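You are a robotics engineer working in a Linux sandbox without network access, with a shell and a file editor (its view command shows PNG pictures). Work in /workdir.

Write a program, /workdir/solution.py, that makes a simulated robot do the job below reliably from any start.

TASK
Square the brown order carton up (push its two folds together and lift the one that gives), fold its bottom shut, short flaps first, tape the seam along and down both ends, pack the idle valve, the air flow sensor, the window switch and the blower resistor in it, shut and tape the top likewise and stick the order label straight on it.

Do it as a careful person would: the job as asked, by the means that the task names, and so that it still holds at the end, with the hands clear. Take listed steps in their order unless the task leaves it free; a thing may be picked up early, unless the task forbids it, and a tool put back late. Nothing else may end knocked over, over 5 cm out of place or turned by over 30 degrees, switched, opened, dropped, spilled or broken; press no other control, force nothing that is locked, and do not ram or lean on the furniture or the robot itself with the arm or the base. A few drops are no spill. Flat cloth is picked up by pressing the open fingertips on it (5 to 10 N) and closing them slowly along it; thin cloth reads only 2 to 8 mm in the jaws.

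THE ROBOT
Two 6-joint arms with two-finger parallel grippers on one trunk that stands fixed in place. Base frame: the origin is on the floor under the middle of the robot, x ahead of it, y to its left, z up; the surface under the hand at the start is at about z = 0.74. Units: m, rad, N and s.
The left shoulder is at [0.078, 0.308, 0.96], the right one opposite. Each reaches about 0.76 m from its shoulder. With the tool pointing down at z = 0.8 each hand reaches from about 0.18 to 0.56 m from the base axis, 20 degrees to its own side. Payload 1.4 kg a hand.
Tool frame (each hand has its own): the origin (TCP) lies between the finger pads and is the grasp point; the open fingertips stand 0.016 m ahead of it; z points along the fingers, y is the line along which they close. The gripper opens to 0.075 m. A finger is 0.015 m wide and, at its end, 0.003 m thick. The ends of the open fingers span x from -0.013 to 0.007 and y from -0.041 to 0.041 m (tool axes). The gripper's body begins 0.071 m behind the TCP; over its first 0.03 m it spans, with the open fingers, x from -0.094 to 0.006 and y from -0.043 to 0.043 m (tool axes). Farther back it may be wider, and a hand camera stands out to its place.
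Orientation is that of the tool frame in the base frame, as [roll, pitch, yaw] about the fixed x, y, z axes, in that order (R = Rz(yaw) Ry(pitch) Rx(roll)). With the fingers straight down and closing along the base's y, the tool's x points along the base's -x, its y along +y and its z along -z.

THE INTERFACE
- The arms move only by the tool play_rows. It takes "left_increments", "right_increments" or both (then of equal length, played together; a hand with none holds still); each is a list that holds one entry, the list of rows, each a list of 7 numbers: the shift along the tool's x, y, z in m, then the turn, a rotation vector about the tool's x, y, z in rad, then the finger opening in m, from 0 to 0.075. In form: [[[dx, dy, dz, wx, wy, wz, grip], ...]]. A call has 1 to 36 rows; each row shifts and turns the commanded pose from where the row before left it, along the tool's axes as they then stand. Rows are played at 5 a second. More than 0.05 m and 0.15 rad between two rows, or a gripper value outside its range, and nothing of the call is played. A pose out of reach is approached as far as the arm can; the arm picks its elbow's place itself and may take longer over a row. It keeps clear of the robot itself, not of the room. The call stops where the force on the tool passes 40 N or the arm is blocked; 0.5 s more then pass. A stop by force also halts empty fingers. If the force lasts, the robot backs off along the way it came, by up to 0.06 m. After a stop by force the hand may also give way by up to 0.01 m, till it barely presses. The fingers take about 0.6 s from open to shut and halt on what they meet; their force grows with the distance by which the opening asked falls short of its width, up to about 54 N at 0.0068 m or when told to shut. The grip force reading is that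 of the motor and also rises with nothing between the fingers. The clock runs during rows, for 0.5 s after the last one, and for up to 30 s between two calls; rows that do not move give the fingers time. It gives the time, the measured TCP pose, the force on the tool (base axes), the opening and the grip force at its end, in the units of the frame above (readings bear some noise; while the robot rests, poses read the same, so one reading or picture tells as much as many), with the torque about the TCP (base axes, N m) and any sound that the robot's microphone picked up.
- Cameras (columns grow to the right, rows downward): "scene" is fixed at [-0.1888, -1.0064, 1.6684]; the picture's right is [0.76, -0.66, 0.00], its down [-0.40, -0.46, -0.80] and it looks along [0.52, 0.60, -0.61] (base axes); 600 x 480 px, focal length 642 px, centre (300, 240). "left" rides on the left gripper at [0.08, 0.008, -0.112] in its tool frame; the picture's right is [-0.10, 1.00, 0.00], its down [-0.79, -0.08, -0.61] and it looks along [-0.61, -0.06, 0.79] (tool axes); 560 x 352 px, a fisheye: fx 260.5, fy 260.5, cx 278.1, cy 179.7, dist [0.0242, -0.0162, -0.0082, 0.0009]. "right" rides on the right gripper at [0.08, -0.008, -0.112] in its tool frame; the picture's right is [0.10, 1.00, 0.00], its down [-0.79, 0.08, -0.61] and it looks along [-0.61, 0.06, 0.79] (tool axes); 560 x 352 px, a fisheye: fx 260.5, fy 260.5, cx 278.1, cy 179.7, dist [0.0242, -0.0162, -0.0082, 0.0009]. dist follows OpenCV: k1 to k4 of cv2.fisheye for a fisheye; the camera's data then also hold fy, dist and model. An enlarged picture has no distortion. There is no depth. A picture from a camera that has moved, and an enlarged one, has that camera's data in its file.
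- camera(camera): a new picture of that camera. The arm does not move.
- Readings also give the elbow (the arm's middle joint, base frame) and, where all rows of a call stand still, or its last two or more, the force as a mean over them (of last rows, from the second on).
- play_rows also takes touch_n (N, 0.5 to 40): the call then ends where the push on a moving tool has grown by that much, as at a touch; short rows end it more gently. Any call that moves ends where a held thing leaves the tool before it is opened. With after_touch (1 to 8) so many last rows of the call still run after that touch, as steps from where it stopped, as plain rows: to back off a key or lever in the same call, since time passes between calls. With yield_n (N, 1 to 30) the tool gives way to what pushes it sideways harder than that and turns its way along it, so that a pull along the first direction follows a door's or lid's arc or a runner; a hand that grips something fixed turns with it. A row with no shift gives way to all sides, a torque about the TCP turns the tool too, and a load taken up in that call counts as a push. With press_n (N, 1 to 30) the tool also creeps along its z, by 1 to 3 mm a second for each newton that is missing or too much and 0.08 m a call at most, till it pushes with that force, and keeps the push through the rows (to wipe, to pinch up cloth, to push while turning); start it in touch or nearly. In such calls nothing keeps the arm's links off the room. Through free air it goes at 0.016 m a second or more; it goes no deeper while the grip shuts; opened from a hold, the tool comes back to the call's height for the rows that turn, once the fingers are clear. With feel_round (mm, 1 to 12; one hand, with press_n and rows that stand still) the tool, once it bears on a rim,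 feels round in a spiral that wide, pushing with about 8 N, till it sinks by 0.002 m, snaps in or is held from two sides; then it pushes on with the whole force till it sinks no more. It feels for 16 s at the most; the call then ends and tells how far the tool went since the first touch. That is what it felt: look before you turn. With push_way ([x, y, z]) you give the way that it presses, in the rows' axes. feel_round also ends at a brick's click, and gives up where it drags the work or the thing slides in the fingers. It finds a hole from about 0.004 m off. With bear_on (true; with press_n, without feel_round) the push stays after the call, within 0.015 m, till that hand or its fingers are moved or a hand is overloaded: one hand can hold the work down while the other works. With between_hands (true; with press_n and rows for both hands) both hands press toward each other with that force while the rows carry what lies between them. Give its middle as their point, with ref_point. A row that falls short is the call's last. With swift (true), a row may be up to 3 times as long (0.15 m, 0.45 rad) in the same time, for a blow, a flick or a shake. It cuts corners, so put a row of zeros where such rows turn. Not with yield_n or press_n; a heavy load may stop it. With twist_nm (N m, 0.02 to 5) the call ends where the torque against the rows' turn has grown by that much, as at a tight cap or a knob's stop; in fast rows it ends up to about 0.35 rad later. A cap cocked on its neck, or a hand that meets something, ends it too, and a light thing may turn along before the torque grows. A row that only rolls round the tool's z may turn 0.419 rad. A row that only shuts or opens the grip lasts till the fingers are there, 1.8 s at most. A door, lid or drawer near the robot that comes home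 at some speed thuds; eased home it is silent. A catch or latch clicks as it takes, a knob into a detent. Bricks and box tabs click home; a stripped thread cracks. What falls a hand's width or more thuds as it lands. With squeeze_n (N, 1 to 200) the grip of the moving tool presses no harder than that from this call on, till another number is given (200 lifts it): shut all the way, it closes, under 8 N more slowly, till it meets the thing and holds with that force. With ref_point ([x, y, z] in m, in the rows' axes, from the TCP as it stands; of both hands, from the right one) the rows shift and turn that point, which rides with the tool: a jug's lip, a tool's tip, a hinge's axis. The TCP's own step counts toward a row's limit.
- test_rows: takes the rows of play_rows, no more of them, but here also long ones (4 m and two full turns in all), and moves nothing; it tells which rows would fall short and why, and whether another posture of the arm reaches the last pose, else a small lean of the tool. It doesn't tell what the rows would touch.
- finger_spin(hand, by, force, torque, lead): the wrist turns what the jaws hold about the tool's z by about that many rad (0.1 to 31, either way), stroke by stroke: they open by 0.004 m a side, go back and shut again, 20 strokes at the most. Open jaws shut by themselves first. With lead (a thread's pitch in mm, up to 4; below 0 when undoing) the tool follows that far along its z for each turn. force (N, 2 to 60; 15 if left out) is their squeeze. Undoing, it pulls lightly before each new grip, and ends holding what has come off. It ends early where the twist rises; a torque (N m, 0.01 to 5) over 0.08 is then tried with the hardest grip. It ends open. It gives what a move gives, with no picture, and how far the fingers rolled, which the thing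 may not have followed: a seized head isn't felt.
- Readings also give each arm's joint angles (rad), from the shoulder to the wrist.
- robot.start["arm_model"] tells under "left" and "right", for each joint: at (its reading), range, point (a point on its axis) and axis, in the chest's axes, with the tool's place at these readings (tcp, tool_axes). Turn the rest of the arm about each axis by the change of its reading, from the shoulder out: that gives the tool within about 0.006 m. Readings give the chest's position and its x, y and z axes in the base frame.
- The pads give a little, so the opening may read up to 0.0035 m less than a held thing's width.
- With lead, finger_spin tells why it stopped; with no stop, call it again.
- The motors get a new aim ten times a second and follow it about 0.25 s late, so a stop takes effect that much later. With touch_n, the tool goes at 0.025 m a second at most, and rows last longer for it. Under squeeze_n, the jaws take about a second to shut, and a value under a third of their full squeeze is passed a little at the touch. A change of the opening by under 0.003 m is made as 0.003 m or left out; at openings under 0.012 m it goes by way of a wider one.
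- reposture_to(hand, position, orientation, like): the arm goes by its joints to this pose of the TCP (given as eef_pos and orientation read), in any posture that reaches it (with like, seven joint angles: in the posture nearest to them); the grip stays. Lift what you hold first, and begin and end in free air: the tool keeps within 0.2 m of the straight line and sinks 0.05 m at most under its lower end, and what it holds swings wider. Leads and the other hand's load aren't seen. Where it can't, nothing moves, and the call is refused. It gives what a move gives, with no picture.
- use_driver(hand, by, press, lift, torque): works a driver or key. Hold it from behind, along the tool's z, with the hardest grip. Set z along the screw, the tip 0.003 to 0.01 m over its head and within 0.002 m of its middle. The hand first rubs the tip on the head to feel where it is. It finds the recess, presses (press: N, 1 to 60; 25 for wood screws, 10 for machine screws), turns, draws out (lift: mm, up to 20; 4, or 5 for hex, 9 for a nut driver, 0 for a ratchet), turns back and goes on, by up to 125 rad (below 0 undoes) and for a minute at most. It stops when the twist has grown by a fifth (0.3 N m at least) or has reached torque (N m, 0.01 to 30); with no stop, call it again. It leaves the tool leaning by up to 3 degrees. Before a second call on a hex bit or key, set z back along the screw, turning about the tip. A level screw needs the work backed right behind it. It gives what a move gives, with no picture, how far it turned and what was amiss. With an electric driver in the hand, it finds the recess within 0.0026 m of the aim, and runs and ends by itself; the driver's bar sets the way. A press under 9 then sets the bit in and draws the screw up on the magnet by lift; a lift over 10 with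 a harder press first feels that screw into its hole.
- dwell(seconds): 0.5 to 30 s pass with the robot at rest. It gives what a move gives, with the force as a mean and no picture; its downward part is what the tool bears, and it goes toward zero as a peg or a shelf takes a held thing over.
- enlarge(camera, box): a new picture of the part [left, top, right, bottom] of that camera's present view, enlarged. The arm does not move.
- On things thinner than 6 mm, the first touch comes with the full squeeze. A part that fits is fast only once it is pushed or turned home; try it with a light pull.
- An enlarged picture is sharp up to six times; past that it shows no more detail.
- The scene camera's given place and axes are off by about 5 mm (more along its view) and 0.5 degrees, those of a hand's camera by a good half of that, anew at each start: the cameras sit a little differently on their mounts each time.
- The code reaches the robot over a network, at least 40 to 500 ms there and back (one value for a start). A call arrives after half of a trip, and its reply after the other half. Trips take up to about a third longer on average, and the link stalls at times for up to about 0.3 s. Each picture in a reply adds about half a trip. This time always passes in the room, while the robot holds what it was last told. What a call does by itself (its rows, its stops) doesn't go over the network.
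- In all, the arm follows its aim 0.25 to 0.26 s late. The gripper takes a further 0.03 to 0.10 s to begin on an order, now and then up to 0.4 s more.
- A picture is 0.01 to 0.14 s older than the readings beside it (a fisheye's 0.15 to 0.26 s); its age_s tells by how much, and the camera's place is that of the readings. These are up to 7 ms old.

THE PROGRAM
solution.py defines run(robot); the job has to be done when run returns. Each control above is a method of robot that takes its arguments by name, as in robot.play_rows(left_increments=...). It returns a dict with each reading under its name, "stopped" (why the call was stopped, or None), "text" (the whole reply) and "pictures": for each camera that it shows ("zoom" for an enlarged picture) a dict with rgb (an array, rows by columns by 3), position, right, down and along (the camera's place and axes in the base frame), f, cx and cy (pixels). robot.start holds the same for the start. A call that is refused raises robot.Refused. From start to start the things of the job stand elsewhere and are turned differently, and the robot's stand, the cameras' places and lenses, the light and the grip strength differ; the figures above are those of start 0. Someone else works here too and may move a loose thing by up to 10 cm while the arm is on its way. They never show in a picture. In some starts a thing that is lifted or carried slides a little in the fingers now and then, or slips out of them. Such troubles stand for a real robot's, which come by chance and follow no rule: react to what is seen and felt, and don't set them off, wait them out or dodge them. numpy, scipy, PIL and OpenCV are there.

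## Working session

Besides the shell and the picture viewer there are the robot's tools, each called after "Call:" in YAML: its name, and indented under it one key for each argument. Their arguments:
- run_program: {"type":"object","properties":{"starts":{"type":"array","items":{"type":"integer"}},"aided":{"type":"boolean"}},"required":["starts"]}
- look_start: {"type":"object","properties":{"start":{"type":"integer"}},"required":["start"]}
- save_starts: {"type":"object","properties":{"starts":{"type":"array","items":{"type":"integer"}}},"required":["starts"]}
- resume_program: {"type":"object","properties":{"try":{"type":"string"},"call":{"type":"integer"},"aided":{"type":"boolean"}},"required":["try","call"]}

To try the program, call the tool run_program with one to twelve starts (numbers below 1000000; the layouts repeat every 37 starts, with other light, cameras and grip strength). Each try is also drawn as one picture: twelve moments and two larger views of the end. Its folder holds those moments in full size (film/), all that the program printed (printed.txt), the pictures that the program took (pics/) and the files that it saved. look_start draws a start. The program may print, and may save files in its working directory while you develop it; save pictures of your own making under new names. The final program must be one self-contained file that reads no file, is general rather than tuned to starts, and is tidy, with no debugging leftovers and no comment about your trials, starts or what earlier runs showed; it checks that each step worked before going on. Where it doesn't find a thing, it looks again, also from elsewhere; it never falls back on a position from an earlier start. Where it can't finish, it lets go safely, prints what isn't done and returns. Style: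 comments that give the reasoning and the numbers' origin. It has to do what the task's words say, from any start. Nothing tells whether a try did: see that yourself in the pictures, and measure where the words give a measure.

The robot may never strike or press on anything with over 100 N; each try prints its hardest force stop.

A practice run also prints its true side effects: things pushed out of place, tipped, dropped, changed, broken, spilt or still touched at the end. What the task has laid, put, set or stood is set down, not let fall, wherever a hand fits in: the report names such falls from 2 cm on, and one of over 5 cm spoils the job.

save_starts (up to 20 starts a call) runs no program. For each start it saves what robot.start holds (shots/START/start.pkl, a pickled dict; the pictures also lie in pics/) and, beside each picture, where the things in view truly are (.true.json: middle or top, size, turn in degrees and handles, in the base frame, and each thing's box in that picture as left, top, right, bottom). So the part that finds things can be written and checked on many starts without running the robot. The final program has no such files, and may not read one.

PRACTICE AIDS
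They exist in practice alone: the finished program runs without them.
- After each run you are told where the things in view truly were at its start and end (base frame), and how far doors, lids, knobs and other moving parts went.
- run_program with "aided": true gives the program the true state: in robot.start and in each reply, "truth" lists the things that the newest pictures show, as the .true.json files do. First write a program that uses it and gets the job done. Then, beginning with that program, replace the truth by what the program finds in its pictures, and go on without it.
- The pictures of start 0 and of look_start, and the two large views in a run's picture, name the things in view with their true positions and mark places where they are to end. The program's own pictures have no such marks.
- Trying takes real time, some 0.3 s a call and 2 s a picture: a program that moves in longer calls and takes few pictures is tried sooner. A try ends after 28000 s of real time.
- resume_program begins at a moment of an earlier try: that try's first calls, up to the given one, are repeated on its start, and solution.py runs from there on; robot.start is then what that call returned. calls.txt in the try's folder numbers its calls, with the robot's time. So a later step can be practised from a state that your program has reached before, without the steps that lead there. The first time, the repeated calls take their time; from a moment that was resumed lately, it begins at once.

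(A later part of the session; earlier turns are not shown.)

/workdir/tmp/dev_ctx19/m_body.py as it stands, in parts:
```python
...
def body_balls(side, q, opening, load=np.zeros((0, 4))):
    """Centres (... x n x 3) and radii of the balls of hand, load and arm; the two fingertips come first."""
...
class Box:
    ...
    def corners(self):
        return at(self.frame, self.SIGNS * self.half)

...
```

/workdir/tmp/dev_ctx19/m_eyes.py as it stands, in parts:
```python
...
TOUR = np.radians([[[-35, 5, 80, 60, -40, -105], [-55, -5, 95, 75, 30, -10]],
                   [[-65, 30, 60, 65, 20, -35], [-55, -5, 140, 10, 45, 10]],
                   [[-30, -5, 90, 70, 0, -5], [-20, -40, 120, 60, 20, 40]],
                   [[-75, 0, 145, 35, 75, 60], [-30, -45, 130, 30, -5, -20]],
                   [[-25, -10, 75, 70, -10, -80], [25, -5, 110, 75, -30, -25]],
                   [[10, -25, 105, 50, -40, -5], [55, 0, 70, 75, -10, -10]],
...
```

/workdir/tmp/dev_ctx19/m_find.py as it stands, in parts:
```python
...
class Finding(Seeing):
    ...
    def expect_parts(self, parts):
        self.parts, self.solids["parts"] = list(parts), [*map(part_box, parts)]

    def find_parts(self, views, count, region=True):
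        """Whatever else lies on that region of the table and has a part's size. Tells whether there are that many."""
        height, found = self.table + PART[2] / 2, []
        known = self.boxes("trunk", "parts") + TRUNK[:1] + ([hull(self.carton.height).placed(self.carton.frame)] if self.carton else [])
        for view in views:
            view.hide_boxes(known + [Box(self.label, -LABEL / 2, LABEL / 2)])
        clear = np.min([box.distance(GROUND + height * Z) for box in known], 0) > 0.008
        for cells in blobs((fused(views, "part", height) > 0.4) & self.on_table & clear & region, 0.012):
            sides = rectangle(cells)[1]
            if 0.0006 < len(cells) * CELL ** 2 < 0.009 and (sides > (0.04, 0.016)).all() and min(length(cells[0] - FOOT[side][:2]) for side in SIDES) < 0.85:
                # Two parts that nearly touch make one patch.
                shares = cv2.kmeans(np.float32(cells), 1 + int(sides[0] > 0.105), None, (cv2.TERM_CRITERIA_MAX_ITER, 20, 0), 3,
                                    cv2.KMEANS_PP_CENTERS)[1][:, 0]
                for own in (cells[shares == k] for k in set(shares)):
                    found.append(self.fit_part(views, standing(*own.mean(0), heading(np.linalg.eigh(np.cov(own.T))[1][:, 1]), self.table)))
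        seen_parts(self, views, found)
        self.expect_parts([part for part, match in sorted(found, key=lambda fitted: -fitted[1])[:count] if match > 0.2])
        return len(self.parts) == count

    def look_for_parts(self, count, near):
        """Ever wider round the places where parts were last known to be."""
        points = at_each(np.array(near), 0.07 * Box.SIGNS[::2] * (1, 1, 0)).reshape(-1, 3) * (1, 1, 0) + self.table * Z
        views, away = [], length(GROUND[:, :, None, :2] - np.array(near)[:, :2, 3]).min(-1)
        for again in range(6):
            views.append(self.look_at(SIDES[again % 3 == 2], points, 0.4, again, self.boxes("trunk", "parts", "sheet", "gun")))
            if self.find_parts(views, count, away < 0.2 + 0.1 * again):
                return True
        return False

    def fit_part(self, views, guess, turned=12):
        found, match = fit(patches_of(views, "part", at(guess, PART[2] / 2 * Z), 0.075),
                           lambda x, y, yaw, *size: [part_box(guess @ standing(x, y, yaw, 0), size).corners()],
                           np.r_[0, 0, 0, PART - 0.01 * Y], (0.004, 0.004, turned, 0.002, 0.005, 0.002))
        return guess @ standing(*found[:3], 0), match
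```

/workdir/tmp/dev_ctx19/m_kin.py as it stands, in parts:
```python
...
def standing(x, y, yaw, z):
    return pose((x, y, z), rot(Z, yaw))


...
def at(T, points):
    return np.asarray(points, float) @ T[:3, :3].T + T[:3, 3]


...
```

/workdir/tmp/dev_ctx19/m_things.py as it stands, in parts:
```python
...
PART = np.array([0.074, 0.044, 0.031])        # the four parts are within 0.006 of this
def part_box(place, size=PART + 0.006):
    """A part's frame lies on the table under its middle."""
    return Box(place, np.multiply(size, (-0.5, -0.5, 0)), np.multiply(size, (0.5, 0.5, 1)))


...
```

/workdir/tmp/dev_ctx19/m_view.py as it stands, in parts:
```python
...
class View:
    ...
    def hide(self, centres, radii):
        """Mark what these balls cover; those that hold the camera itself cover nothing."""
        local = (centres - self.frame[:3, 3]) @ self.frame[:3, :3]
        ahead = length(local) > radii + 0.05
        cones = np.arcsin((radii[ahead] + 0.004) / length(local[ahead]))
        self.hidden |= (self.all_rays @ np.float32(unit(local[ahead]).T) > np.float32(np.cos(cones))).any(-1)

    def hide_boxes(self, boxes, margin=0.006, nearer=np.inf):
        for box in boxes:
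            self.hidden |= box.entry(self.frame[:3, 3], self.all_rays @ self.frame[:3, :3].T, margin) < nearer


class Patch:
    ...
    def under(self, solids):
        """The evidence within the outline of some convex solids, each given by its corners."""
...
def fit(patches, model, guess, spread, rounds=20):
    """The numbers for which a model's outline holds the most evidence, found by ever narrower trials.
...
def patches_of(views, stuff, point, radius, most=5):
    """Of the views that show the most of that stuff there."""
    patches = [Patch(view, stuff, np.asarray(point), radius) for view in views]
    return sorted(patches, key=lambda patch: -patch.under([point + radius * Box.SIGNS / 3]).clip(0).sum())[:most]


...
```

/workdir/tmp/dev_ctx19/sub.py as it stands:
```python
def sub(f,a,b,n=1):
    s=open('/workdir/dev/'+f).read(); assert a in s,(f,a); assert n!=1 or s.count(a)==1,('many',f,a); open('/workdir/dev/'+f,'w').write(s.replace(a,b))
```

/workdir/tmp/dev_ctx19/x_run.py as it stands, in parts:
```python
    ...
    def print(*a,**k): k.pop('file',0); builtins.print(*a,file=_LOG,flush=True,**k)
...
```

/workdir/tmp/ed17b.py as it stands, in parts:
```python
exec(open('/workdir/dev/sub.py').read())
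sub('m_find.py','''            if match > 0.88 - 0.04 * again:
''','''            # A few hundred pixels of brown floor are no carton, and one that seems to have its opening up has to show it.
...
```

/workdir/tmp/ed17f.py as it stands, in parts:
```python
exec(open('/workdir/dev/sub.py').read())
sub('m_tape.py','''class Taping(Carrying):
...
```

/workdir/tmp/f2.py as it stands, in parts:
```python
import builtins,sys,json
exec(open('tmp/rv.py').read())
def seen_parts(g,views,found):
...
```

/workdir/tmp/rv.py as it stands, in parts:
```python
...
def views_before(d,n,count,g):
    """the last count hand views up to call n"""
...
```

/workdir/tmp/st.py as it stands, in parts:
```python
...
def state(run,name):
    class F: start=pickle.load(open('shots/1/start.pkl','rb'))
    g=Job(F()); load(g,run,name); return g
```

```bash
cd /workdir && cat dev/m_pack.py dev/m_job.py; grep -n "class Patch" -A48 dev/m_view.py
```

```text
# ------------------------------------------------------------------ packing
# With its camera the hand is nearly as long as the carton. Only the right one reaches all of the
# bottom, and only with some grips. So a part that it cannot take that way is first laid ready for it.

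def tilted(yaw, roll, pitch):
    return Rotation.from_euler("ZXY", np.c_[yaw, roll, pitch], degrees=True).as_matrix()


PART_GRIPS = held_at(0.01 * Z, tilted(*grid((0, 180), (0, -10, 10), range(120, 241, 10)).T))
PART_BALLS = np.array([[x, 0, PART[2] / 2, PART[1] / 2] for x in (-0.02, 0.02)])
PART_TOP, PART_GYRATION = (PART[2] - 0.005) * Z, length(PART[:2]) / 12 ** 0.5
BOTTOM = 2 * CARD - WALL - CARD / 2           # its inside, in the carton's frame
# Two rows of two: where along the carton they go, and how far they are slid there. The second row
# shoves the first up to the near end, which leaves the far flap room to be creased right down.
ROWS, LANES = [(-0.063, 0), (0.012, 0.026)], np.array([-0.034, -0.024, 0.034, 0.044])


class Packing(Taping):

    last_lane = laid_ready = 0

    def shaft(self):
        """The carton with thick walls, which cannot slip between the hand's balls."""
        return [Box(self.carton.crease(edge), (-0.06, -0.14, -WALL), (CARD / 2, 0.14, FLAP)) for edge in INWARD] + self.boxes("carton")

    def plan_stowing(self, lanes):
        """For each grip the best tool pose in the next row, and its cost. The part may come down a little tilted."""
        along, slide = ROWS[self.packed // 2]
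        x, y, yaw, roll, pitch = grid([along], lanes, (-12, 0, 12), (-9, 0, 9), range(-10, 11, 5)).T
        height = BOTTOM + 0.003 + np.radians(np.abs(np.c_[pitch, roll])) @ PART[:2] / 2
        poses = self.carton.frame @ pose(np.c_[x, y, height], tilted(yaw, roll, pitch)) @ PART_GRIPS[:, None]
        liking = (yaw / 20) ** 2 + (roll / 20) ** 2 + (pitch / 20) ** 2 + 30 * (0.044 - np.abs(y))
        costs = np.max([[self.strain(RIGHT, pose(back * self.carton.frame[:3, 0]) @ options, self.shaft(), opening=0.055, alone=True)[1]
                         for options in poses] for back in {0, slide}], 0) + liking
        return poses[np.arange(len(poses)), costs.argmin(1)], costs.min(1)

    def part_costs(self, side, places, grips, but):
        """How hard each grip is on a part in each place, with one part out of the way."""
        poses, boxes = (places[:, None] @ grips).reshape(-1, 4, 4), self.boxes(self.solids["parts"][but])
        costs = [self.strain(side, pose(z * Z) @ poses, boxes, touching=0, opening=0.07, alone=True)[1] for z in (0, 0.055)]
        return np.maximum(*costs).reshape(len(places), -1)

    def take_part(self, side, k, grip):
        """It is looked at once more from just above."""
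        arm, part = self.arm[side], self.parts[k]
        self.make_room(side)
        self.go(side, pose(0.055 * Z) @ part @ grip, 0.07)
        self.settle(side, within=0.003)
        self.expect_parts(self.parts[:k] + self.parts[k + 1:])
        view = self.look(side)
        view.hide_boxes(self.boxes("trunk"), margin=0)
        found, match = self.fit_part([view], part, 3)
        seen_parts(self, [view], [(found, match), (part, 0)])
        if match < 0.2 or np.greater(apart(found, part), (0.016, 0.35)).any():
            raise Missed("a part has been moved")
        self.line({side: [pose(0.04 * Z) @ found @ grip, found @ grip]}, pace=0.012)
        self.grasp(side, (0.008, 0.066), 30)
        arm.load = np.c_[at(inv(grip), PART_BALLS[:, :3]), PART_BALLS[:, 3]]
        self.line({side: pose(0.05 * Z) @ found @ grip}, pace=0.012)
        print('gap', arm.gap)

    def stow(self, T):
        """Straight up from the pose in the carton. Higher up the hand has to lean away from its shoulder."""
        down = pose(ROWS[self.packed // 2][1] * self.carton.frame[:3, 0]) @ T
        tip = at(down, TIP)
        outward = unit((tip - FOOT[RIGHT]) * (1, 1, 0))
        options = np.array([held_at(tip + share * (self.carton.middle - tip) * (1, 1, 0), rot(cross(outward, Z), lean) @ T[:3, :3])
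                            for share in (0, 0.2, 0.4, 0.6) for lean in range(0, 41, 4)])
        steps = [pose(z * Z) @ options for z in (0.205, 0.16, 0.12, 0.08, 0.04)] + [down[None], T[None]]
        way, cost = self.choose(RIGHT, steps, [self.shaft()] * len(steps), opening=0.055, alone=True)
        note(self, RIGHT, way, [cost])
        self.set_down(RIGHT, way, 0.03)

    def pick_costs(self):
        """By side, part and grip."""
        return np.array([[self.part_costs(side, part[None], PART_GRIPS, k)[0] for k, part in enumerate(self.parts)] for side in SIDES])

    def free_part(self, k):
        """Make a part easier to take: move the carton out of the arm's way, drag the part nearer, or push it round.
        For far out the hand has to lean, and then the jaws only get round a part that points towards it."""
        part, box, shape = self.parts[k], self.solids["parts"][k], hull(self.carton.height)

        def reaching(place):
            return min(self.plan_drag(side, at(part, [PART_TOP]), self.boxes("carton", box) + [shape.placed(place)])[1] for side in SIDES)

        def taking(places):
            return np.min([self.part_costs(side, places, PART_GRIPS[::2], k).min(1) for side in SIDES], 0)

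        aside = self.better_place(self.carton.frame, self.places([heading(self.carton.frame[:3, 0])])[0][::3], reaching, 3)
        if aside is not None:
            return self.move_towards(aside)
        moved = self.draw_in(part, [box], PART_TOP + 0.006 * unit(part[:3, 3] * (1, 1, 0)) @ part[:3, :3], 6, taking)
        if moved is part:
            places = part @ all_standing((-0.02, 0, 0.02), (-0.02, 0, 0.02), range(-80, 81, 20), 0)
            moved = self.shove(part, box, PART_GYRATION, places[(taking(places) + 10 * remoteness(places, part)).argmin()], [box])
        self.expect_parts(self.parts[:k] + [moved] + self.parts[k + 1:])
        if not self.look_for_parts(len(self.parts), self.parts + [part]):
            raise Missed("a part is not in sight")

    def lay_ready(self, k, wanted, site, bearable=np.inf):
        """Move a part to where it is clear of the carton's site, and the right hand can take it with one of the wanted grips.
        bearable: the cost of having to move it once more."""
        for attempt in range(8):
            part, picks = self.parts[k], self.pick_costs()[:, k]
            if picks.min() < 5 + attempt:
                break
            self.free_part(k)
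            k = length(np.array(self.parts)[:, :3, 3] - part[:3, 3]).argmin()
        else:
            raise Failed("a part is out of reach")
        places = all_standing(np.arange(0.2, 0.6, 0.03), np.arange(-0.5, 0.4, 0.03), range(0, 360, 20), self.table)
        others = self.boxes(self.solids["parts"][k]) + [hull(self.carton.height).placed(self.carton.frame)]
        places = places[np.min([box.distance(places[:, :3, 3]) for box in others] + [within(self.outline, places[:, :3, 3]) + 0.01], 0) > 0.055]
        second, plans = np.argsort(wanted)[:4], []
        later = np.minimum((self.part_costs(RIGHT, places, PART_GRIPS[second], k) + wanted[second]).min(1), bearable) + remoteness(places, part)
        later += sum(over(0.1 - box.distance(places[:, :3, 3]), 0.035) for box in [hull(self.carton.height).placed(site), *self.solids["gun"]])
        for side, taking in zip(SIDES, picks):
            first = np.argsort(taking)[:10]
            costs = self.part_costs(side, places, PART_GRIPS[first], k) + taking[first] + later[:, None]
            best, grip = np.unravel_index(costs.argmin(), costs.shape)
            plans.append((costs.min(), side, places[best], PART_GRIPS[first[grip]]))
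        cost, side, place, grip = min(plans, key=lambda plan: plan[0])
        note(self, side, [place @ grip], [cost - wanted.min()])
        self.take_part(side, k, grip)
        self.set_down(side, [pose(z * Z) @ place @ grip for z in (0.05, 0.001)])
        self.expect_parts(self.parts + [place])

    def pack_next(self):
        """Stow a part, or lay one ready. One that is hard to take comes first, while the carton can still be carried."""
        self.to_workplace(self.working_costs)
        poses, wanted = self.plan_stowing(LANES[(LANES * self.last_lane < 0) | (self.packed % 2 == 0)])
        picks = self.pick_costs()
        costs = picks[SIDES.index(RIGHT)] + wanted
        k, grip = np.unravel_index(costs.argmin(), costs.shape)
        ease = picks.min((0, 2))
        if max(ease.max() - 5, costs.min() - wanted.min() - 2.5) > self.laid_ready:
            self.laid_ready += 1
            return self.lay_ready(ease.argmax() if ease.max() > 5 else ease.argmin(), wanted, self.carton.frame)
        note(self, RIGHT, [poses[grip]], [costs.min() - wanted.min()])
        self.take_part(RIGHT, k, PART_GRIPS[grip])
        self.stow(poses[grip])
        self.packed, self.laid_ready, self.last_lane = self.packed + 1, 0, at(inv(self.carton.frame) @ poses[grip], TIP)[1]
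        self.find_carton(); TRACE and (cam(self, RIGHT), parts_true(self))

    def handle_part(self, action, *arguments):
        """After a mishap the parts are looked for anew."""
        known = list(self.parts)
        try:
            action(*arguments)
        except Missed as trouble:
            print('MISSED', trouble)
            lost = [pose(arm.tip) for arm in self.arm.values() if arm.held and not arm.holding]
            inside = hull(WALL, 0.3).placed(self.carton.frame).distance(self.arm[RIGHT].tip) < 0.03
            self.let_go()
            self.find_carton()
            if not self.look_for_parts(4 - self.packed, known + lost):
                if not (self.taped and inside) or len(self.parts) < 3 - self.packed:
                    raise Failed("a part is not in sight")
                self.packed += 1              # it has fallen into the carton

    def stand_up(self):
        """Parts that lie where the carton has to stand are first moved aside."""
        self.solids["parts"] = []
        site, ideal = self.workplace()
        self.expect_parts(self.parts)
        for _ in range(4):
            if self.workplace()[1] < ideal + 2:
                break
            k = hull(self.carton.height).placed(site).distance(np.array(self.parts)[:, :3, 3]).argmin()
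            self.handle_part(self.lay_ready, k, 1 + PART_GRIPS[:, 2, 2], site, 2)
        self.to_workplace(self.working_costs)

    def pack(self):
        for _ in range(30):
            if self.packed == 4:
                return
            self.handle_part(self.pack_next)
        raise Failed("not all parts can be packed")

# ------------------------------------------------------------------ the job

class Job(Labelling):

    def steps(self):
        return [("finding the things", self.find_all), ("making room", self.clear_gun), ("squaring the carton up", self.square_up),
                ("standing it up", self.stand_up), ("folding the bottom", self.fold_flaps), ("taping the bottom", self.tape_seam), ("turning it over", self.turn_upright),
                ("packing the parts", self.pack), ("folding the top", self.fold_flaps), ("taping the top", self.tape_seam),
                ("putting the tape gun back", self.return_gun), ("laying the label on", self.stick_label),
                ("pressing the label down", self.smooth_label)]

    def persist(self, step):
        """After a mishap: let go, look at the carton, and go on with the step from how things then stand."""
        for _ in range(6):
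            try:
                return step()
            except Missed as trouble:
                print('MISSED', trouble)
                self.let_go()
                if self.gun is not None and "gun" not in self.solids:
                    self.look_for_gun()
                if self.carton:
                    self.find_carton()
        step()


def run(robot):
    job = Job(robot)
    steps = job.steps()
    try:
        while steps:
            job.persist(steps[0][1])
            del steps[0]
    except Exception as trouble:              # whatever has gone wrong, the hands still have to let go
        print("Stopped: %s. Not done: %s." % (trouble, ", ".join(name for name, _ in steps)))
    job.let_go()
86:class Patch:
87-    """A view's evidence round a point, as a camera without distortion would show it."""
88-
89-    def __init__(self, view, stuff, point, radius):
90-        way = point - view.frame[:3, 3]
91-        self.frame = pose(view.frame[:3, 3], frame_zx(way, view.frame[:3, 0]))
92-        self.half = int(np.clip(radius / 0.0012, 70, 180))
93-        self.focal = self.half / np.tan(np.arcsin(min(radius / length(way), 0.82)))
94-        rows, columns = (np.indices((2 * self.half, 2 * self.half)) - self.half) / self.focal
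95-        rays = np.dstack([columns, rows, np.ones_like(rows)])
96-        # Each pixel counts as much as it covers of the real picture, but no more than from 0.4 m away.
97-        self.evidence = view.sample(view.evidence(stuff), at(self.frame, rays))
98-        self.evidence *= (view.focal[0] / self.focal * min(length(way) / 0.4, 1)) ** 2 / length(rays) ** 3
99-
100-    def under(self, solids):
101-        """The evidence within the outline of some convex solids, each given by its corners."""
102-        mask = np.zeros(self.evidence.shape, np.uint8)
103-        for corners in solids:
104-            local = (corners - self.frame[:3, 3]) @ self.frame[:3, :3]
105-            pixels = local[:, :2] / np.maximum(local[:, 2:], 0.01) * self.focal + self.half
106-            cv2.fillConvexPoly(mask, cv2.convexHull(np.int32(16 * pixels)), 1, shift=4)
107-        return self.evidence[mask.view(bool)]
108-
109-
110-def agreement(evidence):
111-    return evidence.sum() / (np.abs(evidence).sum() + 30)
112-
113-
114-def fit(patches, model, guess, spread, rounds=20):
115-    """The numbers for which a model's outline holds the most evidence, found by ever narrower trials.
116-    Also gives the mean evidence within that outline: near 1 if the thing is really there."""
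117-    random, count = np.random.default_rng(0), 12 + 4 * len(guess)
118-    middle, shape = np.zeros(len(guess)), np.eye(len(guess))
119-
120-    def evidence(steps):
121-        solids = model(*(guess + steps * spread))
122-        return np.concatenate([patch.under(solids) for patch in patches])
123-
124-    for _ in range(rounds):
125-        trials = random.multivariate_normal(middle, shape, count)
126-        best = trials[np.argsort([10 * steps @ steps - evidence(steps).sum() for steps in trials])[:count // 4]]
127-        shape = 0.55 * shape + 0.45 * (best - middle).T @ (best - middle) / len(best)
128-        middle = best.mean(0)
129-    return guess + middle * spread, agreement(evidence(middle))
130-
131-
132-def patches_of(views, stuff, point, radius, most=5):
133-    """Of the views that show the most of that stuff there."""
134-    patches = [Patch(view, stuff, np.asarray(point), radius) for view in views]
```

```bash
cd /workdir && sed -n 132,140p dev/m_view.py; cat > tmp/f3.py <<'E'
import builtins,sys,json
exec(open('tmp/rv.py').read())
def seen_parts(g,views,found):
    out=[]
    for p,m in found:
        pts=part_box(p,PART).corners()
        ns=[pa.under([pts]).clip(0).sum() for pa in patches_of(views,'part',at(p,PART[2]/2*Z),0.075)]
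        out.append((sum(ns),'%.2f %.2f m%.2f %s'%(*p[:2,3],m,sorted(map(int,ns))[::-1])))
    out.sort(reverse=True)
    builtins.print(r,' | '.join(o for _,o in out[3:]),flush=True)
for d in sorted(glob.glob('runs/10[56]_*'))[int(sys.argv[1])::2]:
    r=d[5:]
    g=state(r,'found'); vs=views_before(d,29,2*len(TOUR),g)
    for v,w in zip(vs,[vs[k^1] for k in range(len(vs))]): v.hide(*body_balls(w.name,w.joints,0))
    for v in vs: v.hide_boxes(g.solids["sheet"][:1] + g.solids["carton"])
    g.find_parts(vs,4)
E
(timeout 500 python3 tmp/f3.py 0 > tmp/f3_0.txt 2>&1 &) ; timeout 500 python3 tmp/f3.py 1 > tmp/f3_1.txt 2>&1; sleep 5; cat tmp/f3_0.txt tmp/f3_1.txt | cut -c1-250
```

```text
def patches_of(views, stuff, point, radius, most=5):
    """Of the views that show the most of that stuff there."""
    patches = [Patch(view, stuff, np.asarray(point), radius) for view in views]
    return sorted(patches, key=lambda patch: -patch.under([point + radius * Box.SIGNS / 3]).clip(0).sum())[:most]


def corners_of(boxes):
    return [box.corners() for box in boxes]
105_start124 0.38 0.04 m0.67 [478, 362, 301, 227, 133]
105_start126 0.42 0.06 m0.58 [503, 317, 292, 223, 58] | 0.86 0.21 m0.61 [55, 0, 0, 0, 0] | 0.80 0.16 m0.58 [43, 0, 0, 0, 0]
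105_start128 0.29 0.08 m0.66 [428, 417, 399, 382, 88]
105_start130 0.30 0.12 m0.69 [490, 472, 418, 167, 14]
105_start132 0.43 -0.00 m0.58 [611, 417, 288, 279, 170] | 0.33 -0.90 m0.64 [206, 152, 130, 58, 35] | 0.91 0.07 m0.52 [117, 82, 78, 75, 75] | 0.91 0.25 m0.48 [121, 79, 77, 68, 67] | 0.89 -0.61 m0.51 [103, 99, 87, 69, 14] | 0.59 -0.90 m0.36 [98, 97, 58
105_start134 0.31 0.11 m0.65 [656, 376, 370, 369, 243]
106_start125 0.30 0.06 m0.66 [495, 381, 381, 360, 25] | 0.14 -0.94 m-0.39 [22, 0, 0, 0, 0]
106_start131 0.64 0.18 m0.54 [327, 305, 297, 287, 281] | 0.87 -0.03 m0.69 [105, 34, 30, 9, 0]
106_start137 0.27 0.16 m0.66 [418, 401, 392, 303, 271]
106_start139 0.52 0.11 m0.65 [466, 361, 338, 316, 268] | 0.21 -0.90 m0.23 [141, 96, 31, 0, 0] | 0.85 -0.07 m0.31 [44, 36, 20, 17, 0] | 0.15 -0.87 m-0.13 [34, 29, 21, 0, 0]
106_start141 0.36 0.16 m0.74 [414, 348, 301, 164, 105]
106_start143 0.30 -0.06 m0.64 [480, 442, 360, 0, 0]
105_start125 0.30 0.06 m0.65 [490, 387, 381, 360, 39] | 0.13 -0.94 m-0.39 [21, 0, 0, 0, 0]
105_start127 0.57 -0.15 m0.65 [309, 300, 266, 228, 215]
105_start129 0.40 -0.04 m0.61 [427, 359, 274, 249, 227] | 0.24 -0.94 m0.51 [144, 108, 108, 36, 0] | 0.42 -0.98 m0.42 [126, 98, 96, 33, 5]
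105_start131 0.64 0.18 m0.56 [332, 316, 293, 278, 274]
105_start133 0.33 0.15 m0.67 [431, 323, 141, 122, 0] | 0.75 0.07 m-0.14 [18, 0, 0, 0, 0]
105_start135 0.71 0.18 m0.63 [345, 342, 341, 313, 306]
106_start128 0.29 0.08 m0.67 [431, 416, 404, 378, 154]
106_start136 0.72 0.09 m0.44 [238, 225, 213, 204, 184] | 0.30 -0.95 m0.71 [191, 155, 118, 43, 33] | 0.51 -0.98 m0.53 [112, 96, 94, 39, 34]
106_start138 0.38 0.37 m0.30 [614, 488, 226, 150, 0]
106_start140 0.60 0.03 m0.44 [307, 301, 254, 234, 218]
106_start142 0.38 0.02 m0.68 [482, 367, 297, 268, 0]
106_start144 0.28 -0.06 m0.69 [531, 520, 382, 0, 0] | 0.31 -0.93 m0.52 [155, 137, 110, 47, 31] | 0.82 -0.73 m0.35 [100, 84, 66, 61, 60] | 0.82 -0.66 m0.06 [59, 58, 15, 14, 9] | 0.18 -0.91 m-0.05 [61, 28, 23, 0, 0]
```

```bash
cd /workdir && cat > tmp/ed.py <<'E'
exec(open('/workdir/dev/sub.py').read())
sub('m_find.py','''    def find_parts(self, views, count, region=True):
        """Whatever else lies on that region of the table and has a part's size. Tells whether there are that many."""''',
'''    def find_parts(self, views, count, region=True, pixels=700):
        """Whatever else lies on that region of the table and has a part's size. Tells whether there are that many.
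        A part fills 200 to 600 pixels in each of up to five views, a seam or shadow far fewer."""''')
sub('m_find.py','''        self.expect_parts([part for part, match in sorted(found, key=lambda fitted: -fitted[1])[:count] if match > 0.2])''',
'''        self.expect_parts([part for part, match, area in sorted(found, key=lambda fitted: -fitted[2]) if match > 0.15 and area > pixels][:count])''')
sub('m_find.py','''away < 0.2 + 0.1 * again):''','''away < 0.2 + 0.1 * again, 150):''')
sub('m_find.py','''        found, match = fit(patches_of(views, "part", at(guess, PART[2] / 2 * Z), 0.075),
                           lambda x, y, yaw, *size: [part_box(guess @ standing(x, y, yaw, 0), size).corners()],
                           np.r_[0, 0, 0, PART - 0.01 * Y], (0.004, 0.004, turned, 0.002, 0.005, 0.002))
        return guess @ standing(*found[:3], 0), match''',
'''        patches = patches_of(views, "part", at(guess, PART[2] / 2 * Z), 0.075)
        found, match = fit(patches, lambda x, y, yaw, *size: [part_box(guess @ standing(x, y, yaw, 0), size).corners()],
                           np.r_[0, 0, 0, PART - 0.01 * Y], (0.004, 0.004, turned, 0.002, 0.005, 0.002))
        part = guess @ standing(*found[:3], 0)
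        return part, match, sum(patch.under([part_box(part, PART).corners()]).clip(0).sum() for patch in patches)''')
sub('m_pack.py','found, match = self.fit_part([view], part, 3)','found, match, _ = self.fit_part([view], part, 3)')
E
python3 tmp/ed.py; grep -n "fit_part\|def seen_parts" -A1 dev/*.py | grep -v "^--" | cut -c1-220; grep -n "def seen_parts" -A8 dev/dbg.py; cat dev/m_tape.py
```

```text
dev/m_find.py:211:                    found.append(self.fit_part(views, standing(*own.mean(0), heading(np.linalg.eigh(np.cov(own.T))[1][:, 1]), self.table)))
dev/m_find.py-212-        seen_parts(self, views, found)
dev/m_find.py:226:    def fit_part(self, views, guess, turned=12):
dev/m_find.py-227-        patches = patches_of(views, "part", at(guess, PART[2] / 2 * Z), 0.075)
dev/m_pack.py:53:        found, match, _ = self.fit_part([view], part, 3)
dev/m_pack.py-54-        seen_parts(self, [view], [(found, match), (part, 0)])
dev/stubs.py:12:Finding.fit_part=lambda self,v,guess,t=0:(guess,1)
dev/stubs.py-13-seen_parts=lambda *a:None
dev/x_fold.py:38:def seen_parts(g,views,found):
dev/x_fold.py-39-    print('  parts [%d]'%NCALL[0],' | '.join('%.3f %.3f y%d m%.2f'%(*p[:2,3],wrap(heading(p[:3,0]),180),m) for p,m in found))

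# ------------------------------------------------------------------ taping

ROLLING = 7.0                                 # N; the tape takes from about 4 N on
RIPS = 14                                     # one for each 0.025 of tape that takes: two on each end and ten along the seam


def gun_grip(slant, rolled=False, along=-0.052):
    """The tool in the gun's frame: on the handle, slant degrees to it, and if rolled with the camera towards the nose."""
    return pose((along, HANDLE_Y, -0.003), frame_zy(rot(Y, slant) @ X, -Y if rolled else Y))


def gun_at(along, height, lean):
    """The gun in the carton's frame, its roller over the seam, its handle leaning towards the near end."""
    R = frame_zx(-Y, rot(Y, -lean) @ -Z)
    return held_at((along, 0, height), R, ROLLER)


# Where the roller goes, as place along the seam, height over it and the handle's lean: up the far end,
# along the seam and down the near end. There the handle has to lean over, or the roll would meet the carton.
OFF_WALL, OFF_TOP = LONG / 2 + CARD + ROLLER_RADIUS, CARD / 2 + ROLLER_RADIUS
UP = [(OFF_WALL, -0.037, 0), (OFF_WALL, -0.01, 5)]
ALONG = [(0.112, OFF_TOP, 15), (0.04, OFF_TOP, 20), (-0.02, OFF_TOP, 24), (-0.07, OFF_TOP, 32), (-0.109, OFF_TOP, 40)]
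DOWN = [(-OFF_WALL, -0.014, 52), (-OFF_WALL, -0.034, 52)]
OUTERMOST = [(0.165, -0.037, 0), (0.138, 0.025, 12), (-0.15, 0.022, 52), (-0.137, -0.06, 52), (-0.142, -0.06, 27), (-0.17, -0.04, 32)]
CUT = (42, 36, 31, 27, 23)                    # as the handle is raised, the blade meets the tape at about 36 degrees
TAPING_GRIP = gun_grip(75, True)
PLAIN_GRIPS = np.array([gun_grip(slant, False, along) for along in (-0.052, -0.085, -0.12) for slant in (75, 90, 60, 45, 32)])


def gun_load(grip):
    return np.c_[at(inv(grip), GUN_BALLS[:, :3]), GUN_BALLS[:, 3]]


class Taping(Carrying):

    gun_slips = 0                             # how often it has not come up in the jaws

    def taping_costs(self, frames):
        """How hard the taping is with the carton in each frame. The left arm has to pass the gun on the
        seam's left, so the seam points about at its shoulder, and the right arm must not come round the far end."""
        left, right = (np.linalg.inv(frames) @ (*FOOT[side], 1) for side in SIDES)
        costs = over(length(left[:, :2]) - 0.62, 0.06) + over(-left[:, 1], 0.07) + over(right[:, 0] + 0.1, 0.04)
        poses = frames[costs < 30, None] @ [gun_at(*station) @ TAPING_GRIP for station in UP + ALONG[::4] + DOWN + OUTERMOST]
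        costs[costs < 30] += self.strain(RIGHT, poses, self.boxes("carton", "gun"), opening=0.022, alone=True, load=gun_load(TAPING_GRIP)[2:])[1].max(1)
        return np.minimum(costs, 30) + over(0.07 - self.room_round(frames, hull(self.carton.height)), 0.035)

    def working_costs(self, frames):
        """The same, if the carton drifts as it does while its flaps are folded: by some 0.02 and 6 degrees."""
        return np.mean([self.taping_costs(frames @ standing(0, y, yaw, 0)) for y, yaw in product((-0.015, 0.015), (-4, 8))], 0)

    def workplace(self):
        """Where the carton stands best, and the cost there."""
        places = self.places(range(-80, 1, 5))[0]
        places = places[np.argsort(self.taping_costs(places))[:300]]
        costs = self.working_costs(places) + 2 * remoteness(places, self.carton.frame)
        note(self, RIGHT, [places[costs.argmin()] @ gun_at(*UP[0]) @ TAPING_GRIP], [costs.min()])
        return places[costs.argmin()], costs.min()

    def to_workplace(self, costs_of):
        for attempt in range(9):
            now = costs_of(self.carton.frame[None])[0] if self.carton.frame[2, 2] > 0.5 else np.inf
            print('  work cost %.1f' % now)
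            if now < 1.2:
                return
            goal, best = self.workplace()
            if now < 1.2 * best + 0.8 + 0.3 * attempt or np.less(apart(self.carton.frame, goal), (0.008 + 0.001 * attempt, 0.06)).all():
                return
            self.move_towards(goal)
        raise Failed("the carton cannot be brought within reach")

    def fold_flaps(self):
        """Once one long flap is down, it holds both short ones."""
        for attempt in range(6):
            if self.carton.folded[RIGHT] >= 45:
                if self.fold_long_flap(LEFT):
                    return
                continue
            self.to_workplace(self.working_costs)
            for edge in ENDS:
                self.stroke_flap(edge)
                self.find_carton(**{edge: 60 if self.carton.folded[edge] == 0 else 80})
            self.squeeze_crease(FAR, 160, 4 + 5 * attempt)
            self.find_carton(far=90)
            self.to_workplace(self.working_costs)
            save(self, 'short%d' % self.packed)
            if self.fold_long_flap(RIGHT):
                self.carton.folded[NEAR] = 85
        raise Failed("the long flaps do not fold")

    def look_for_gun(self):
        self.solids["gun"], views = gun_boxes(self.gun), []
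        points = np.vstack(corners_of(self.solids["gun"]))
        self.make_room(RIGHT)
        for again in range(5):
            views.append(self.look_at(RIGHT, points, 0.3 + 0.05 * again, again))
            with suppress(Failed):
                if again:
                    return self.find_gun(views[-2:])
        raise Failed("the tape gun is not in sight")

    def grip_costs(self, places, grips):
        """For the gun lying in each place, how hard each grip is. The later ones lie farther from its balance and slip sooner."""
        poses = (places[:, None] @ grips).reshape(-1, 4, 4)
        costs = [self.strain(RIGHT, pose(z * Z) @ poses, self.boxes("gun"), touching=6, opening=0.06, alone=True)[1] for z in (0, 0.05)]
        return np.maximum(*costs).reshape(len(places), -1) + (0.07 + 0.15 * self.gun_slips ** 2) * np.arange(len(grips))

    def shift_gun(self, place):
        costs = self.grip_costs(np.array([self.gun, place]), PLAIN_GRIPS).max(0)
        note(self, RIGHT, [self.gun @ PLAIN_GRIPS[costs.argmin()]], [costs.min()])
        self.take_gun(PLAIN_GRIPS[costs.argmin()])
        self.lay_gun(place)
        self.look_for_gun()

    def shifting_costs(self, places):
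        """How hard it is to lay the gun in each place, with a grip that also suits it where it lies."""
        taking = self.grip_costs(self.gun[None], PLAIN_GRIPS)[0]
        best = np.argsort(taking)[:3]
        return np.maximum(self.grip_costs(places, PLAIN_GRIPS[best]), taking[best]).min(1)

    def lay_gun_ready(self):
        """For taping the hand has to hold the gun the other way round, which the wrist seldom allows where it lies.
        So it is first laid down turned, well clear of the carton. If its handle is out of reach, it is dragged nearer."""
        for _ in range(3):
            if self.shifting_costs(self.gun[None])[0] > 3.5:
                self.gun = self.draw_in(self.gun, self.solids["gun"], GUN_TOP, 14, lambda places: self.grip_costs(places, PLAIN_GRIPS).min(1))
                self.look_for_gun()
        places = all_standing(np.arange(0.27, 0.6, 0.03), np.arange(-0.78, -0.35, 0.03), range(0, 101, 10), self.gun[2, 3])
        corners = at_each(places, np.vstack(corners_of(gun_boxes(pose()))))
        room = {name: np.min([box.distance(corners).min(1) for box in boxes], 0) for name, boxes in self.solids.items() if boxes and name != "gun"}
        costs = (self.grip_costs(places, TAPING_GRIP[None])[:, 0] + self.shifting_costs(places) + 2 * remoteness(places, self.gun)
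                 + over(0.02 - within(self.outline, corners).min(1), 0.03) + over(0.17 - room["carton"], 0.06)
                 + over(0.05 - np.min([*room.values()], 0), 0.02))
        note(self, RIGHT, [places[costs.argmin()] @ TAPING_GRIP], [costs.min()])
        self.shift_gun(places[costs.argmin()])

    def clear_gun(self):
        """It is picked up early if it cramps the hand that lifts the fold."""
        if self.plan_opening(self.flat)[3] > 1.3 and min(box.distance(at(self.flat, FOLDS[1])) for box in gun_boxes(self.gun)) < 0.12:
            self.look_for_gun()
            self.lay_gun_ready()

    def return_gun(self):
        """It is laid as near to its old place as the arm reaches, and dragged the rest of the way."""
        inward = unit((FOOT[RIGHT] - self.gun_home[:3, 3]) * (1, 1, 0))
        places = pose(np.arange(0, 0.12, 0.015)[:, None] * inward) @ self.gun_home
        self.look_for_gun()
        for attempt in range(5):
            distance, turn = apart(self.gun, self.gun_home)
            if distance < 0.02 + 0.005 * attempt and turn < 0.15 + 0.07 * attempt:
                return
            k = (self.shifting_costs(places) + 40 * remoteness(places, self.gun_home)).argmin()
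            if k > 1 and distance < 0.015 * k + 0.02 and turn < 0.2:
                self.drag({RIGHT: np.linspace(at(self.gun, GUN_TOP), at(self.gun_home, GUN_TOP), 3)}, 14, self.boxes("gun"))
                self.gun = self.gun_home
                self.look_for_gun()
            else:
                self.shift_gun(places[k])
        print("The tape gun is not quite back in its place.")

    def take_gun(self, grip):
        arm, T = self.arm[RIGHT], self.gun @ grip
        self.go(RIGHT, pose(0.05 * Z) @ T, 0.06)
        handle = Patch(self.look(RIGHT), "red", T[:3, 3], 0.15).under([at(self.gun, GUN_SHAPE[1])])
        print('  handle %.2f' % agreement(handle), np.abs(handle).sum())
        if agreement(handle) < -0.1:
            raise Missed("the tape gun has been moved")
        self.line({RIGHT: T}, pace=0.012)
        self.settle(RIGHT)
        self.grasp(RIGHT, (0.018, 0.026), 200)
        self.gun_hold, into_tool = grip, inv(grip)
        arm.weight, arm.weight_at, arm.push_at = GUN_WEIGHT, at(into_tool, GUN_BALANCE), at(into_tool, ROLLER)
        arm.load = gun_load(grip)
        del self.solids["gun"]
        self.gun_slips += 1
        self.line({RIGHT: pose(0.03 * Z) @ T}, pace=0.012, rest=2)
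        gun_error(self)
        if abs(arm.gap - arm.held) > 0.002:
            raise Missed("the tape gun has turned in the jaws")
        self.gun_slips -= 1

    def lay_gun(self, place):
        grip = inv(self.gun) @ self.arm[RIGHT].taken_at
        self.make_room(RIGHT)
        self.set_down(RIGHT, [pose(z * Z) @ place @ grip for z in (0.045, 0)])
        self.expect_gun(place)
        with suppress(Missed):                # far out the hand cannot rise as high
            self.line({RIGHT: pose(0.065 * Z) @ place @ grip})

    def rolling(self, station):
        return self.carton.frame @ gun_at(*station) @ self.gun_hold

    def find_gun_in_hand(self):
        """It may have slid between the jaws. The hand's camera shows the dark groove round the roll's hub."""
        self.wait(0.5)
        view = View(RIGHT, self.call("camera", camera=RIGHT)["pictures"][RIGHT])
        view.frame = TAPING_GRIP @ self.eye[RIGHT][0]
        dark = cv2.GaussianBlur(cv2.morphologyEx(view.light, cv2.MORPH_BLACKHAT, np.ones((9, 9))), (0, 0), 1.5)
        slips = grid(range(-15, 25), np.arange(-1.5, 2, 0.5), range(-22, 16)) / 1000
        darkness = view.sample(dark, GROOVE + slips[:, None]).mean(1)
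        print('  in hand %.2f' % darkness.max(), slips[darkness.argmax()] * 1000)
        DRY or cv2.imwrite('hand%04d.png' % NCALL[0], view.rgb[..., ::-1])
        if darkness.max() < 0.5:              # it is about 0.85 on the groove
            raise Missed("the tape gun has slid in the jaws")
        self.gun_hold = pose(-slips[darkness.argmax()]) @ TAPING_GRIP
        self.arm[RIGHT].push_at = at(inv(self.gun_hold), ROLLER)

    def holding_pose(self, options, opening, lift, stations, *also):
        boxes = self.boxes("carton") + self.carton.boxes(**SHUT)
        taken = swept(RIGHT, [self.carton.frame @ gun_at(*station) @ TAPING_GRIP for station in stations], gun_load(TAPING_GRIP))
        return self.beside(LEFT, options, lift, boxes, opening, np.vstack([taken, *also]))

    def hold_flaps(self):
        """The long flaps spring back to 45 degrees. The right hand lays its fingers across both edges and presses
        straight down, so that the carton stays put. Then the left takes over, with a finger on each flap."""
        along, skew, lean, turned = grid((-0.075, -0.06, -0.045), range(-20, 21, 10), range(-30, 61, 5), (1, -1)).T
        (ahead, aside), lean, opening = arm_plane(np.radians(skew)), np.radians(lean)[:, None], 0.055
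        R = frame_zy(np.sin(lean) * ahead - np.cos(lean) * Z, turned[:, None] * aside)
        options, above = self.carton.frame @ held_at(along[:, None] * X + CARD / 2 * Z, R), pose((FLAP + 0.005) * Z)
        short = pose(0.018 * self.carton.frame[:3, 1])
        T = self.holding_pose(options, opening, FLAP, UP + ALONG[:2])
        across = short @ self.plan_stroke(RIGHT, LEFT, [79], True, 0.04, [inv(short) @ T])[0][0]
        T = self.holding_pose(options, opening, FLAP, UP + ALONG[:2], swept(RIGHT, [across, above @ across]))
        note(self, RIGHT, [across], [0])
        self.go_both({LEFT: above @ T, RIGHT: above @ across})
        self.settle(*SIDES, within=0.003)
        self.line({RIGHT: pose(0.045 * Z) @ across}, pace=0.012)
        self.line({RIGHT: across}, pace=0.004, push={RIGHT: -12 * Z})
        trace(self, RIGHT, 'across')
        self.line({LEFT: pose(0.03 * Z) @ T}, pace=0.015, grip={LEFT: opening})
        self.line({LEFT: T}, pace=0.004, push={LEFT: -18 * Z})
        trace(self, LEFT, 'hold')
        self.line({RIGHT: pose(0.05 * Z) @ across}, pace=0.008, push={RIGHT: 0 * Z})
        trace(self, LEFT, 'alone')
        if self.arm[LEFT].lag[2] > 0.018:
            raise Missed("the long flaps do not shut")
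        self.find_carton(**SHUT)

    def hold_beside(self):
        """The shut left hand on the left flap, near its wall."""
        spots = at(self.carton.frame, grid((-0.06, -0.02, 0.02), (0.055, 0.068), [CARD / 2]))
        options = np.concatenate([held_at(spot, attitudes(LEFT, spot, range(10, 61, 5), rolls=range(-90, 91, 30))) for spot in spots])
        T = self.holding_pose(options, 0, 0.025, ALONG[1:] + DOWN + OUTERMOST[2:])
        self.line({LEFT: pose(0.03 * Z) @ self.arm[LEFT].aim}, pace=0.006, push={LEFT: 0 * Z})
        self.go(LEFT, pose(0.025 * Z) @ T, 0)
        self.line({LEFT: T}, pace=0.006)
        self.stay([LEFT], 5, push={LEFT: -16 * Z})

    def roller(self):
        """Where it is, in the carton's frame."""
        return at(inv(self.carton.frame) @ self.arm[RIGHT].tool, self.arm[RIGHT].push_at)

    def press_roller(self, station, push):
        self.line({RIGHT: self.rolling(station)}, pace=0.005)
        self.stay([RIGHT], 4, push={RIGHT: self.carton.frame[:3, :3] @ push})
        gun_error(self, 1)

    def roll(self, *stations):
        """The drag bends the wrist aside, by about 0.006 for each newton. So the hand pushes back towards the seam."""
        for station in stations:
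            back = np.clip(-self.roller()[1] / 0.006, -2, 2) * self.carton.frame[:3, 1]
            self.line({RIGHT: self.rolling(station)}, pace=0.005, push={RIGHT: self.arm[RIGHT].push + back})
            gun_error(self, 1)

    def swing(self, *stations):
        """Round a corner through the air, for the roller would jump off the edge."""
        self.line({RIGHT: self.rolling(stations[0])}, pace=0.003, push={RIGHT: 0 * Z})
        self.line({RIGHT: [*map(self.rolling, stations[1:])]}, pace=0.008)

    def check_strip(self, rips):
        if self.heard.count("rip") < rips or "snap" in self.heard:
            self.line({RIGHT: pose(0.06 * Z) @ self.arm[RIGHT].aim}, pace=0.005, push={RIGHT: 0 * Z})
            raise Missed("the tape has not taken")

    def lay_strip(self):
        """The tape rips off its roll as it takes, and snaps when it is cut. Tells whether one whole strip was heard."""
        self.go(RIGHT, self.rolling(OUTERMOST[0]))
        self.find_gun_in_hand()
        self.line({RIGHT: self.rolling(OUTERMOST[0])})
        self.settle(RIGHT)
        self.heard = ""
        self.press_roller(UP[0], -6 * X)
        self.roll(UP[1])
        # The touch tells where the ends are; the joints give unseen by 0.005 under this push.
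        self.carton.frame = self.carton.frame @ pose(np.clip(self.roller()[0] - OFF_WALL + 0.006, -0.015, 0.025) * X)
        self.swing((0.14, 0, 8), (0.138, 0.025, 12), (0.112, 0.028, 15))
        self.press_roller(ALONG[0], -ROLLING * Z)
        self.roll(ALONG[1])
        self.check_strip(3)
        self.hold_beside()
        self.roll(*ALONG[2:])
        self.check_strip(9)
        self.swing((-0.12, 0.025, 42), (-0.145, 0.022, 52), (-0.15, -0.014, 52))
        wanted = max(self.heard.count("rip") + 2, RIPS)
        self.press_roller(DOWN[0], 6 * X)
        self.roll(DOWN[1])
        depth = DOWN[-1][1]
        for _ in range(7):
            if self.heard.count("rip") < wanted and "snap" not in self.heard:
                depth -= 0.006
                self.line({RIGHT: self.rolling((-OFF_WALL, depth, 52))}, rest=1)
        gun_error(self)
        for k, lean in enumerate(CUT):
            self.line({RIGHT: self.rolling((-OFF_WALL - 0.0015 * k, depth - 0.003 * (k + 1), lean))}, pace=0.006, rest=1)
            gun_error(self)
            if self.heard.endswith("snap"):
                break
        self.swing((-0.155, depth - 0.01, 32), (-0.17, -0.04, 32))
        self.line({LEFT: pose(0.04 * Z) @ self.arm[LEFT].aim}, pace=0.006, push={LEFT: 0 * Z})
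        return max(strip.count("rip") for strip in self.heard.split("snap")) >= RIPS

    def tape_seam(self):
        """The tape only takes within half its width of the seam. After two failures the gun is also aimed a little aside."""
        for aside in (0, 0, 0.007, -0.007) * 3:
            self.to_workplace(self.taping_costs)
            self.look_for_gun()
            if self.grip_costs(self.gun[None], TAPING_GRIP[None])[0, 0] > 1.5:
                self.lay_gun_ready()
            whole = False; save(self, 'ready%d' % self.packed)
            try:
                self.hold_flaps()
                self.carton.frame = self.carton.frame @ pose(aside * Y)
                self.take_gun(TAPING_GRIP)
                whole = self.lay_strip()
                self.lay_gun(self.gun)
            except Missed as trouble:
                print('MISSED', trouble)
                self.let_go()
                self.look_for_gun()
            sprung = Carton(self.carton.frame, self.carton.height, self.carton.shear, {**SHUT, LEFT: 45, RIGHT: 45})
            if self.find_carton([sprung], **SHUT) > 0.3 and self.carton.folded == SHUT and whole:
                self.taped = True
                return
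        raise Failed("the tape does not take")
```

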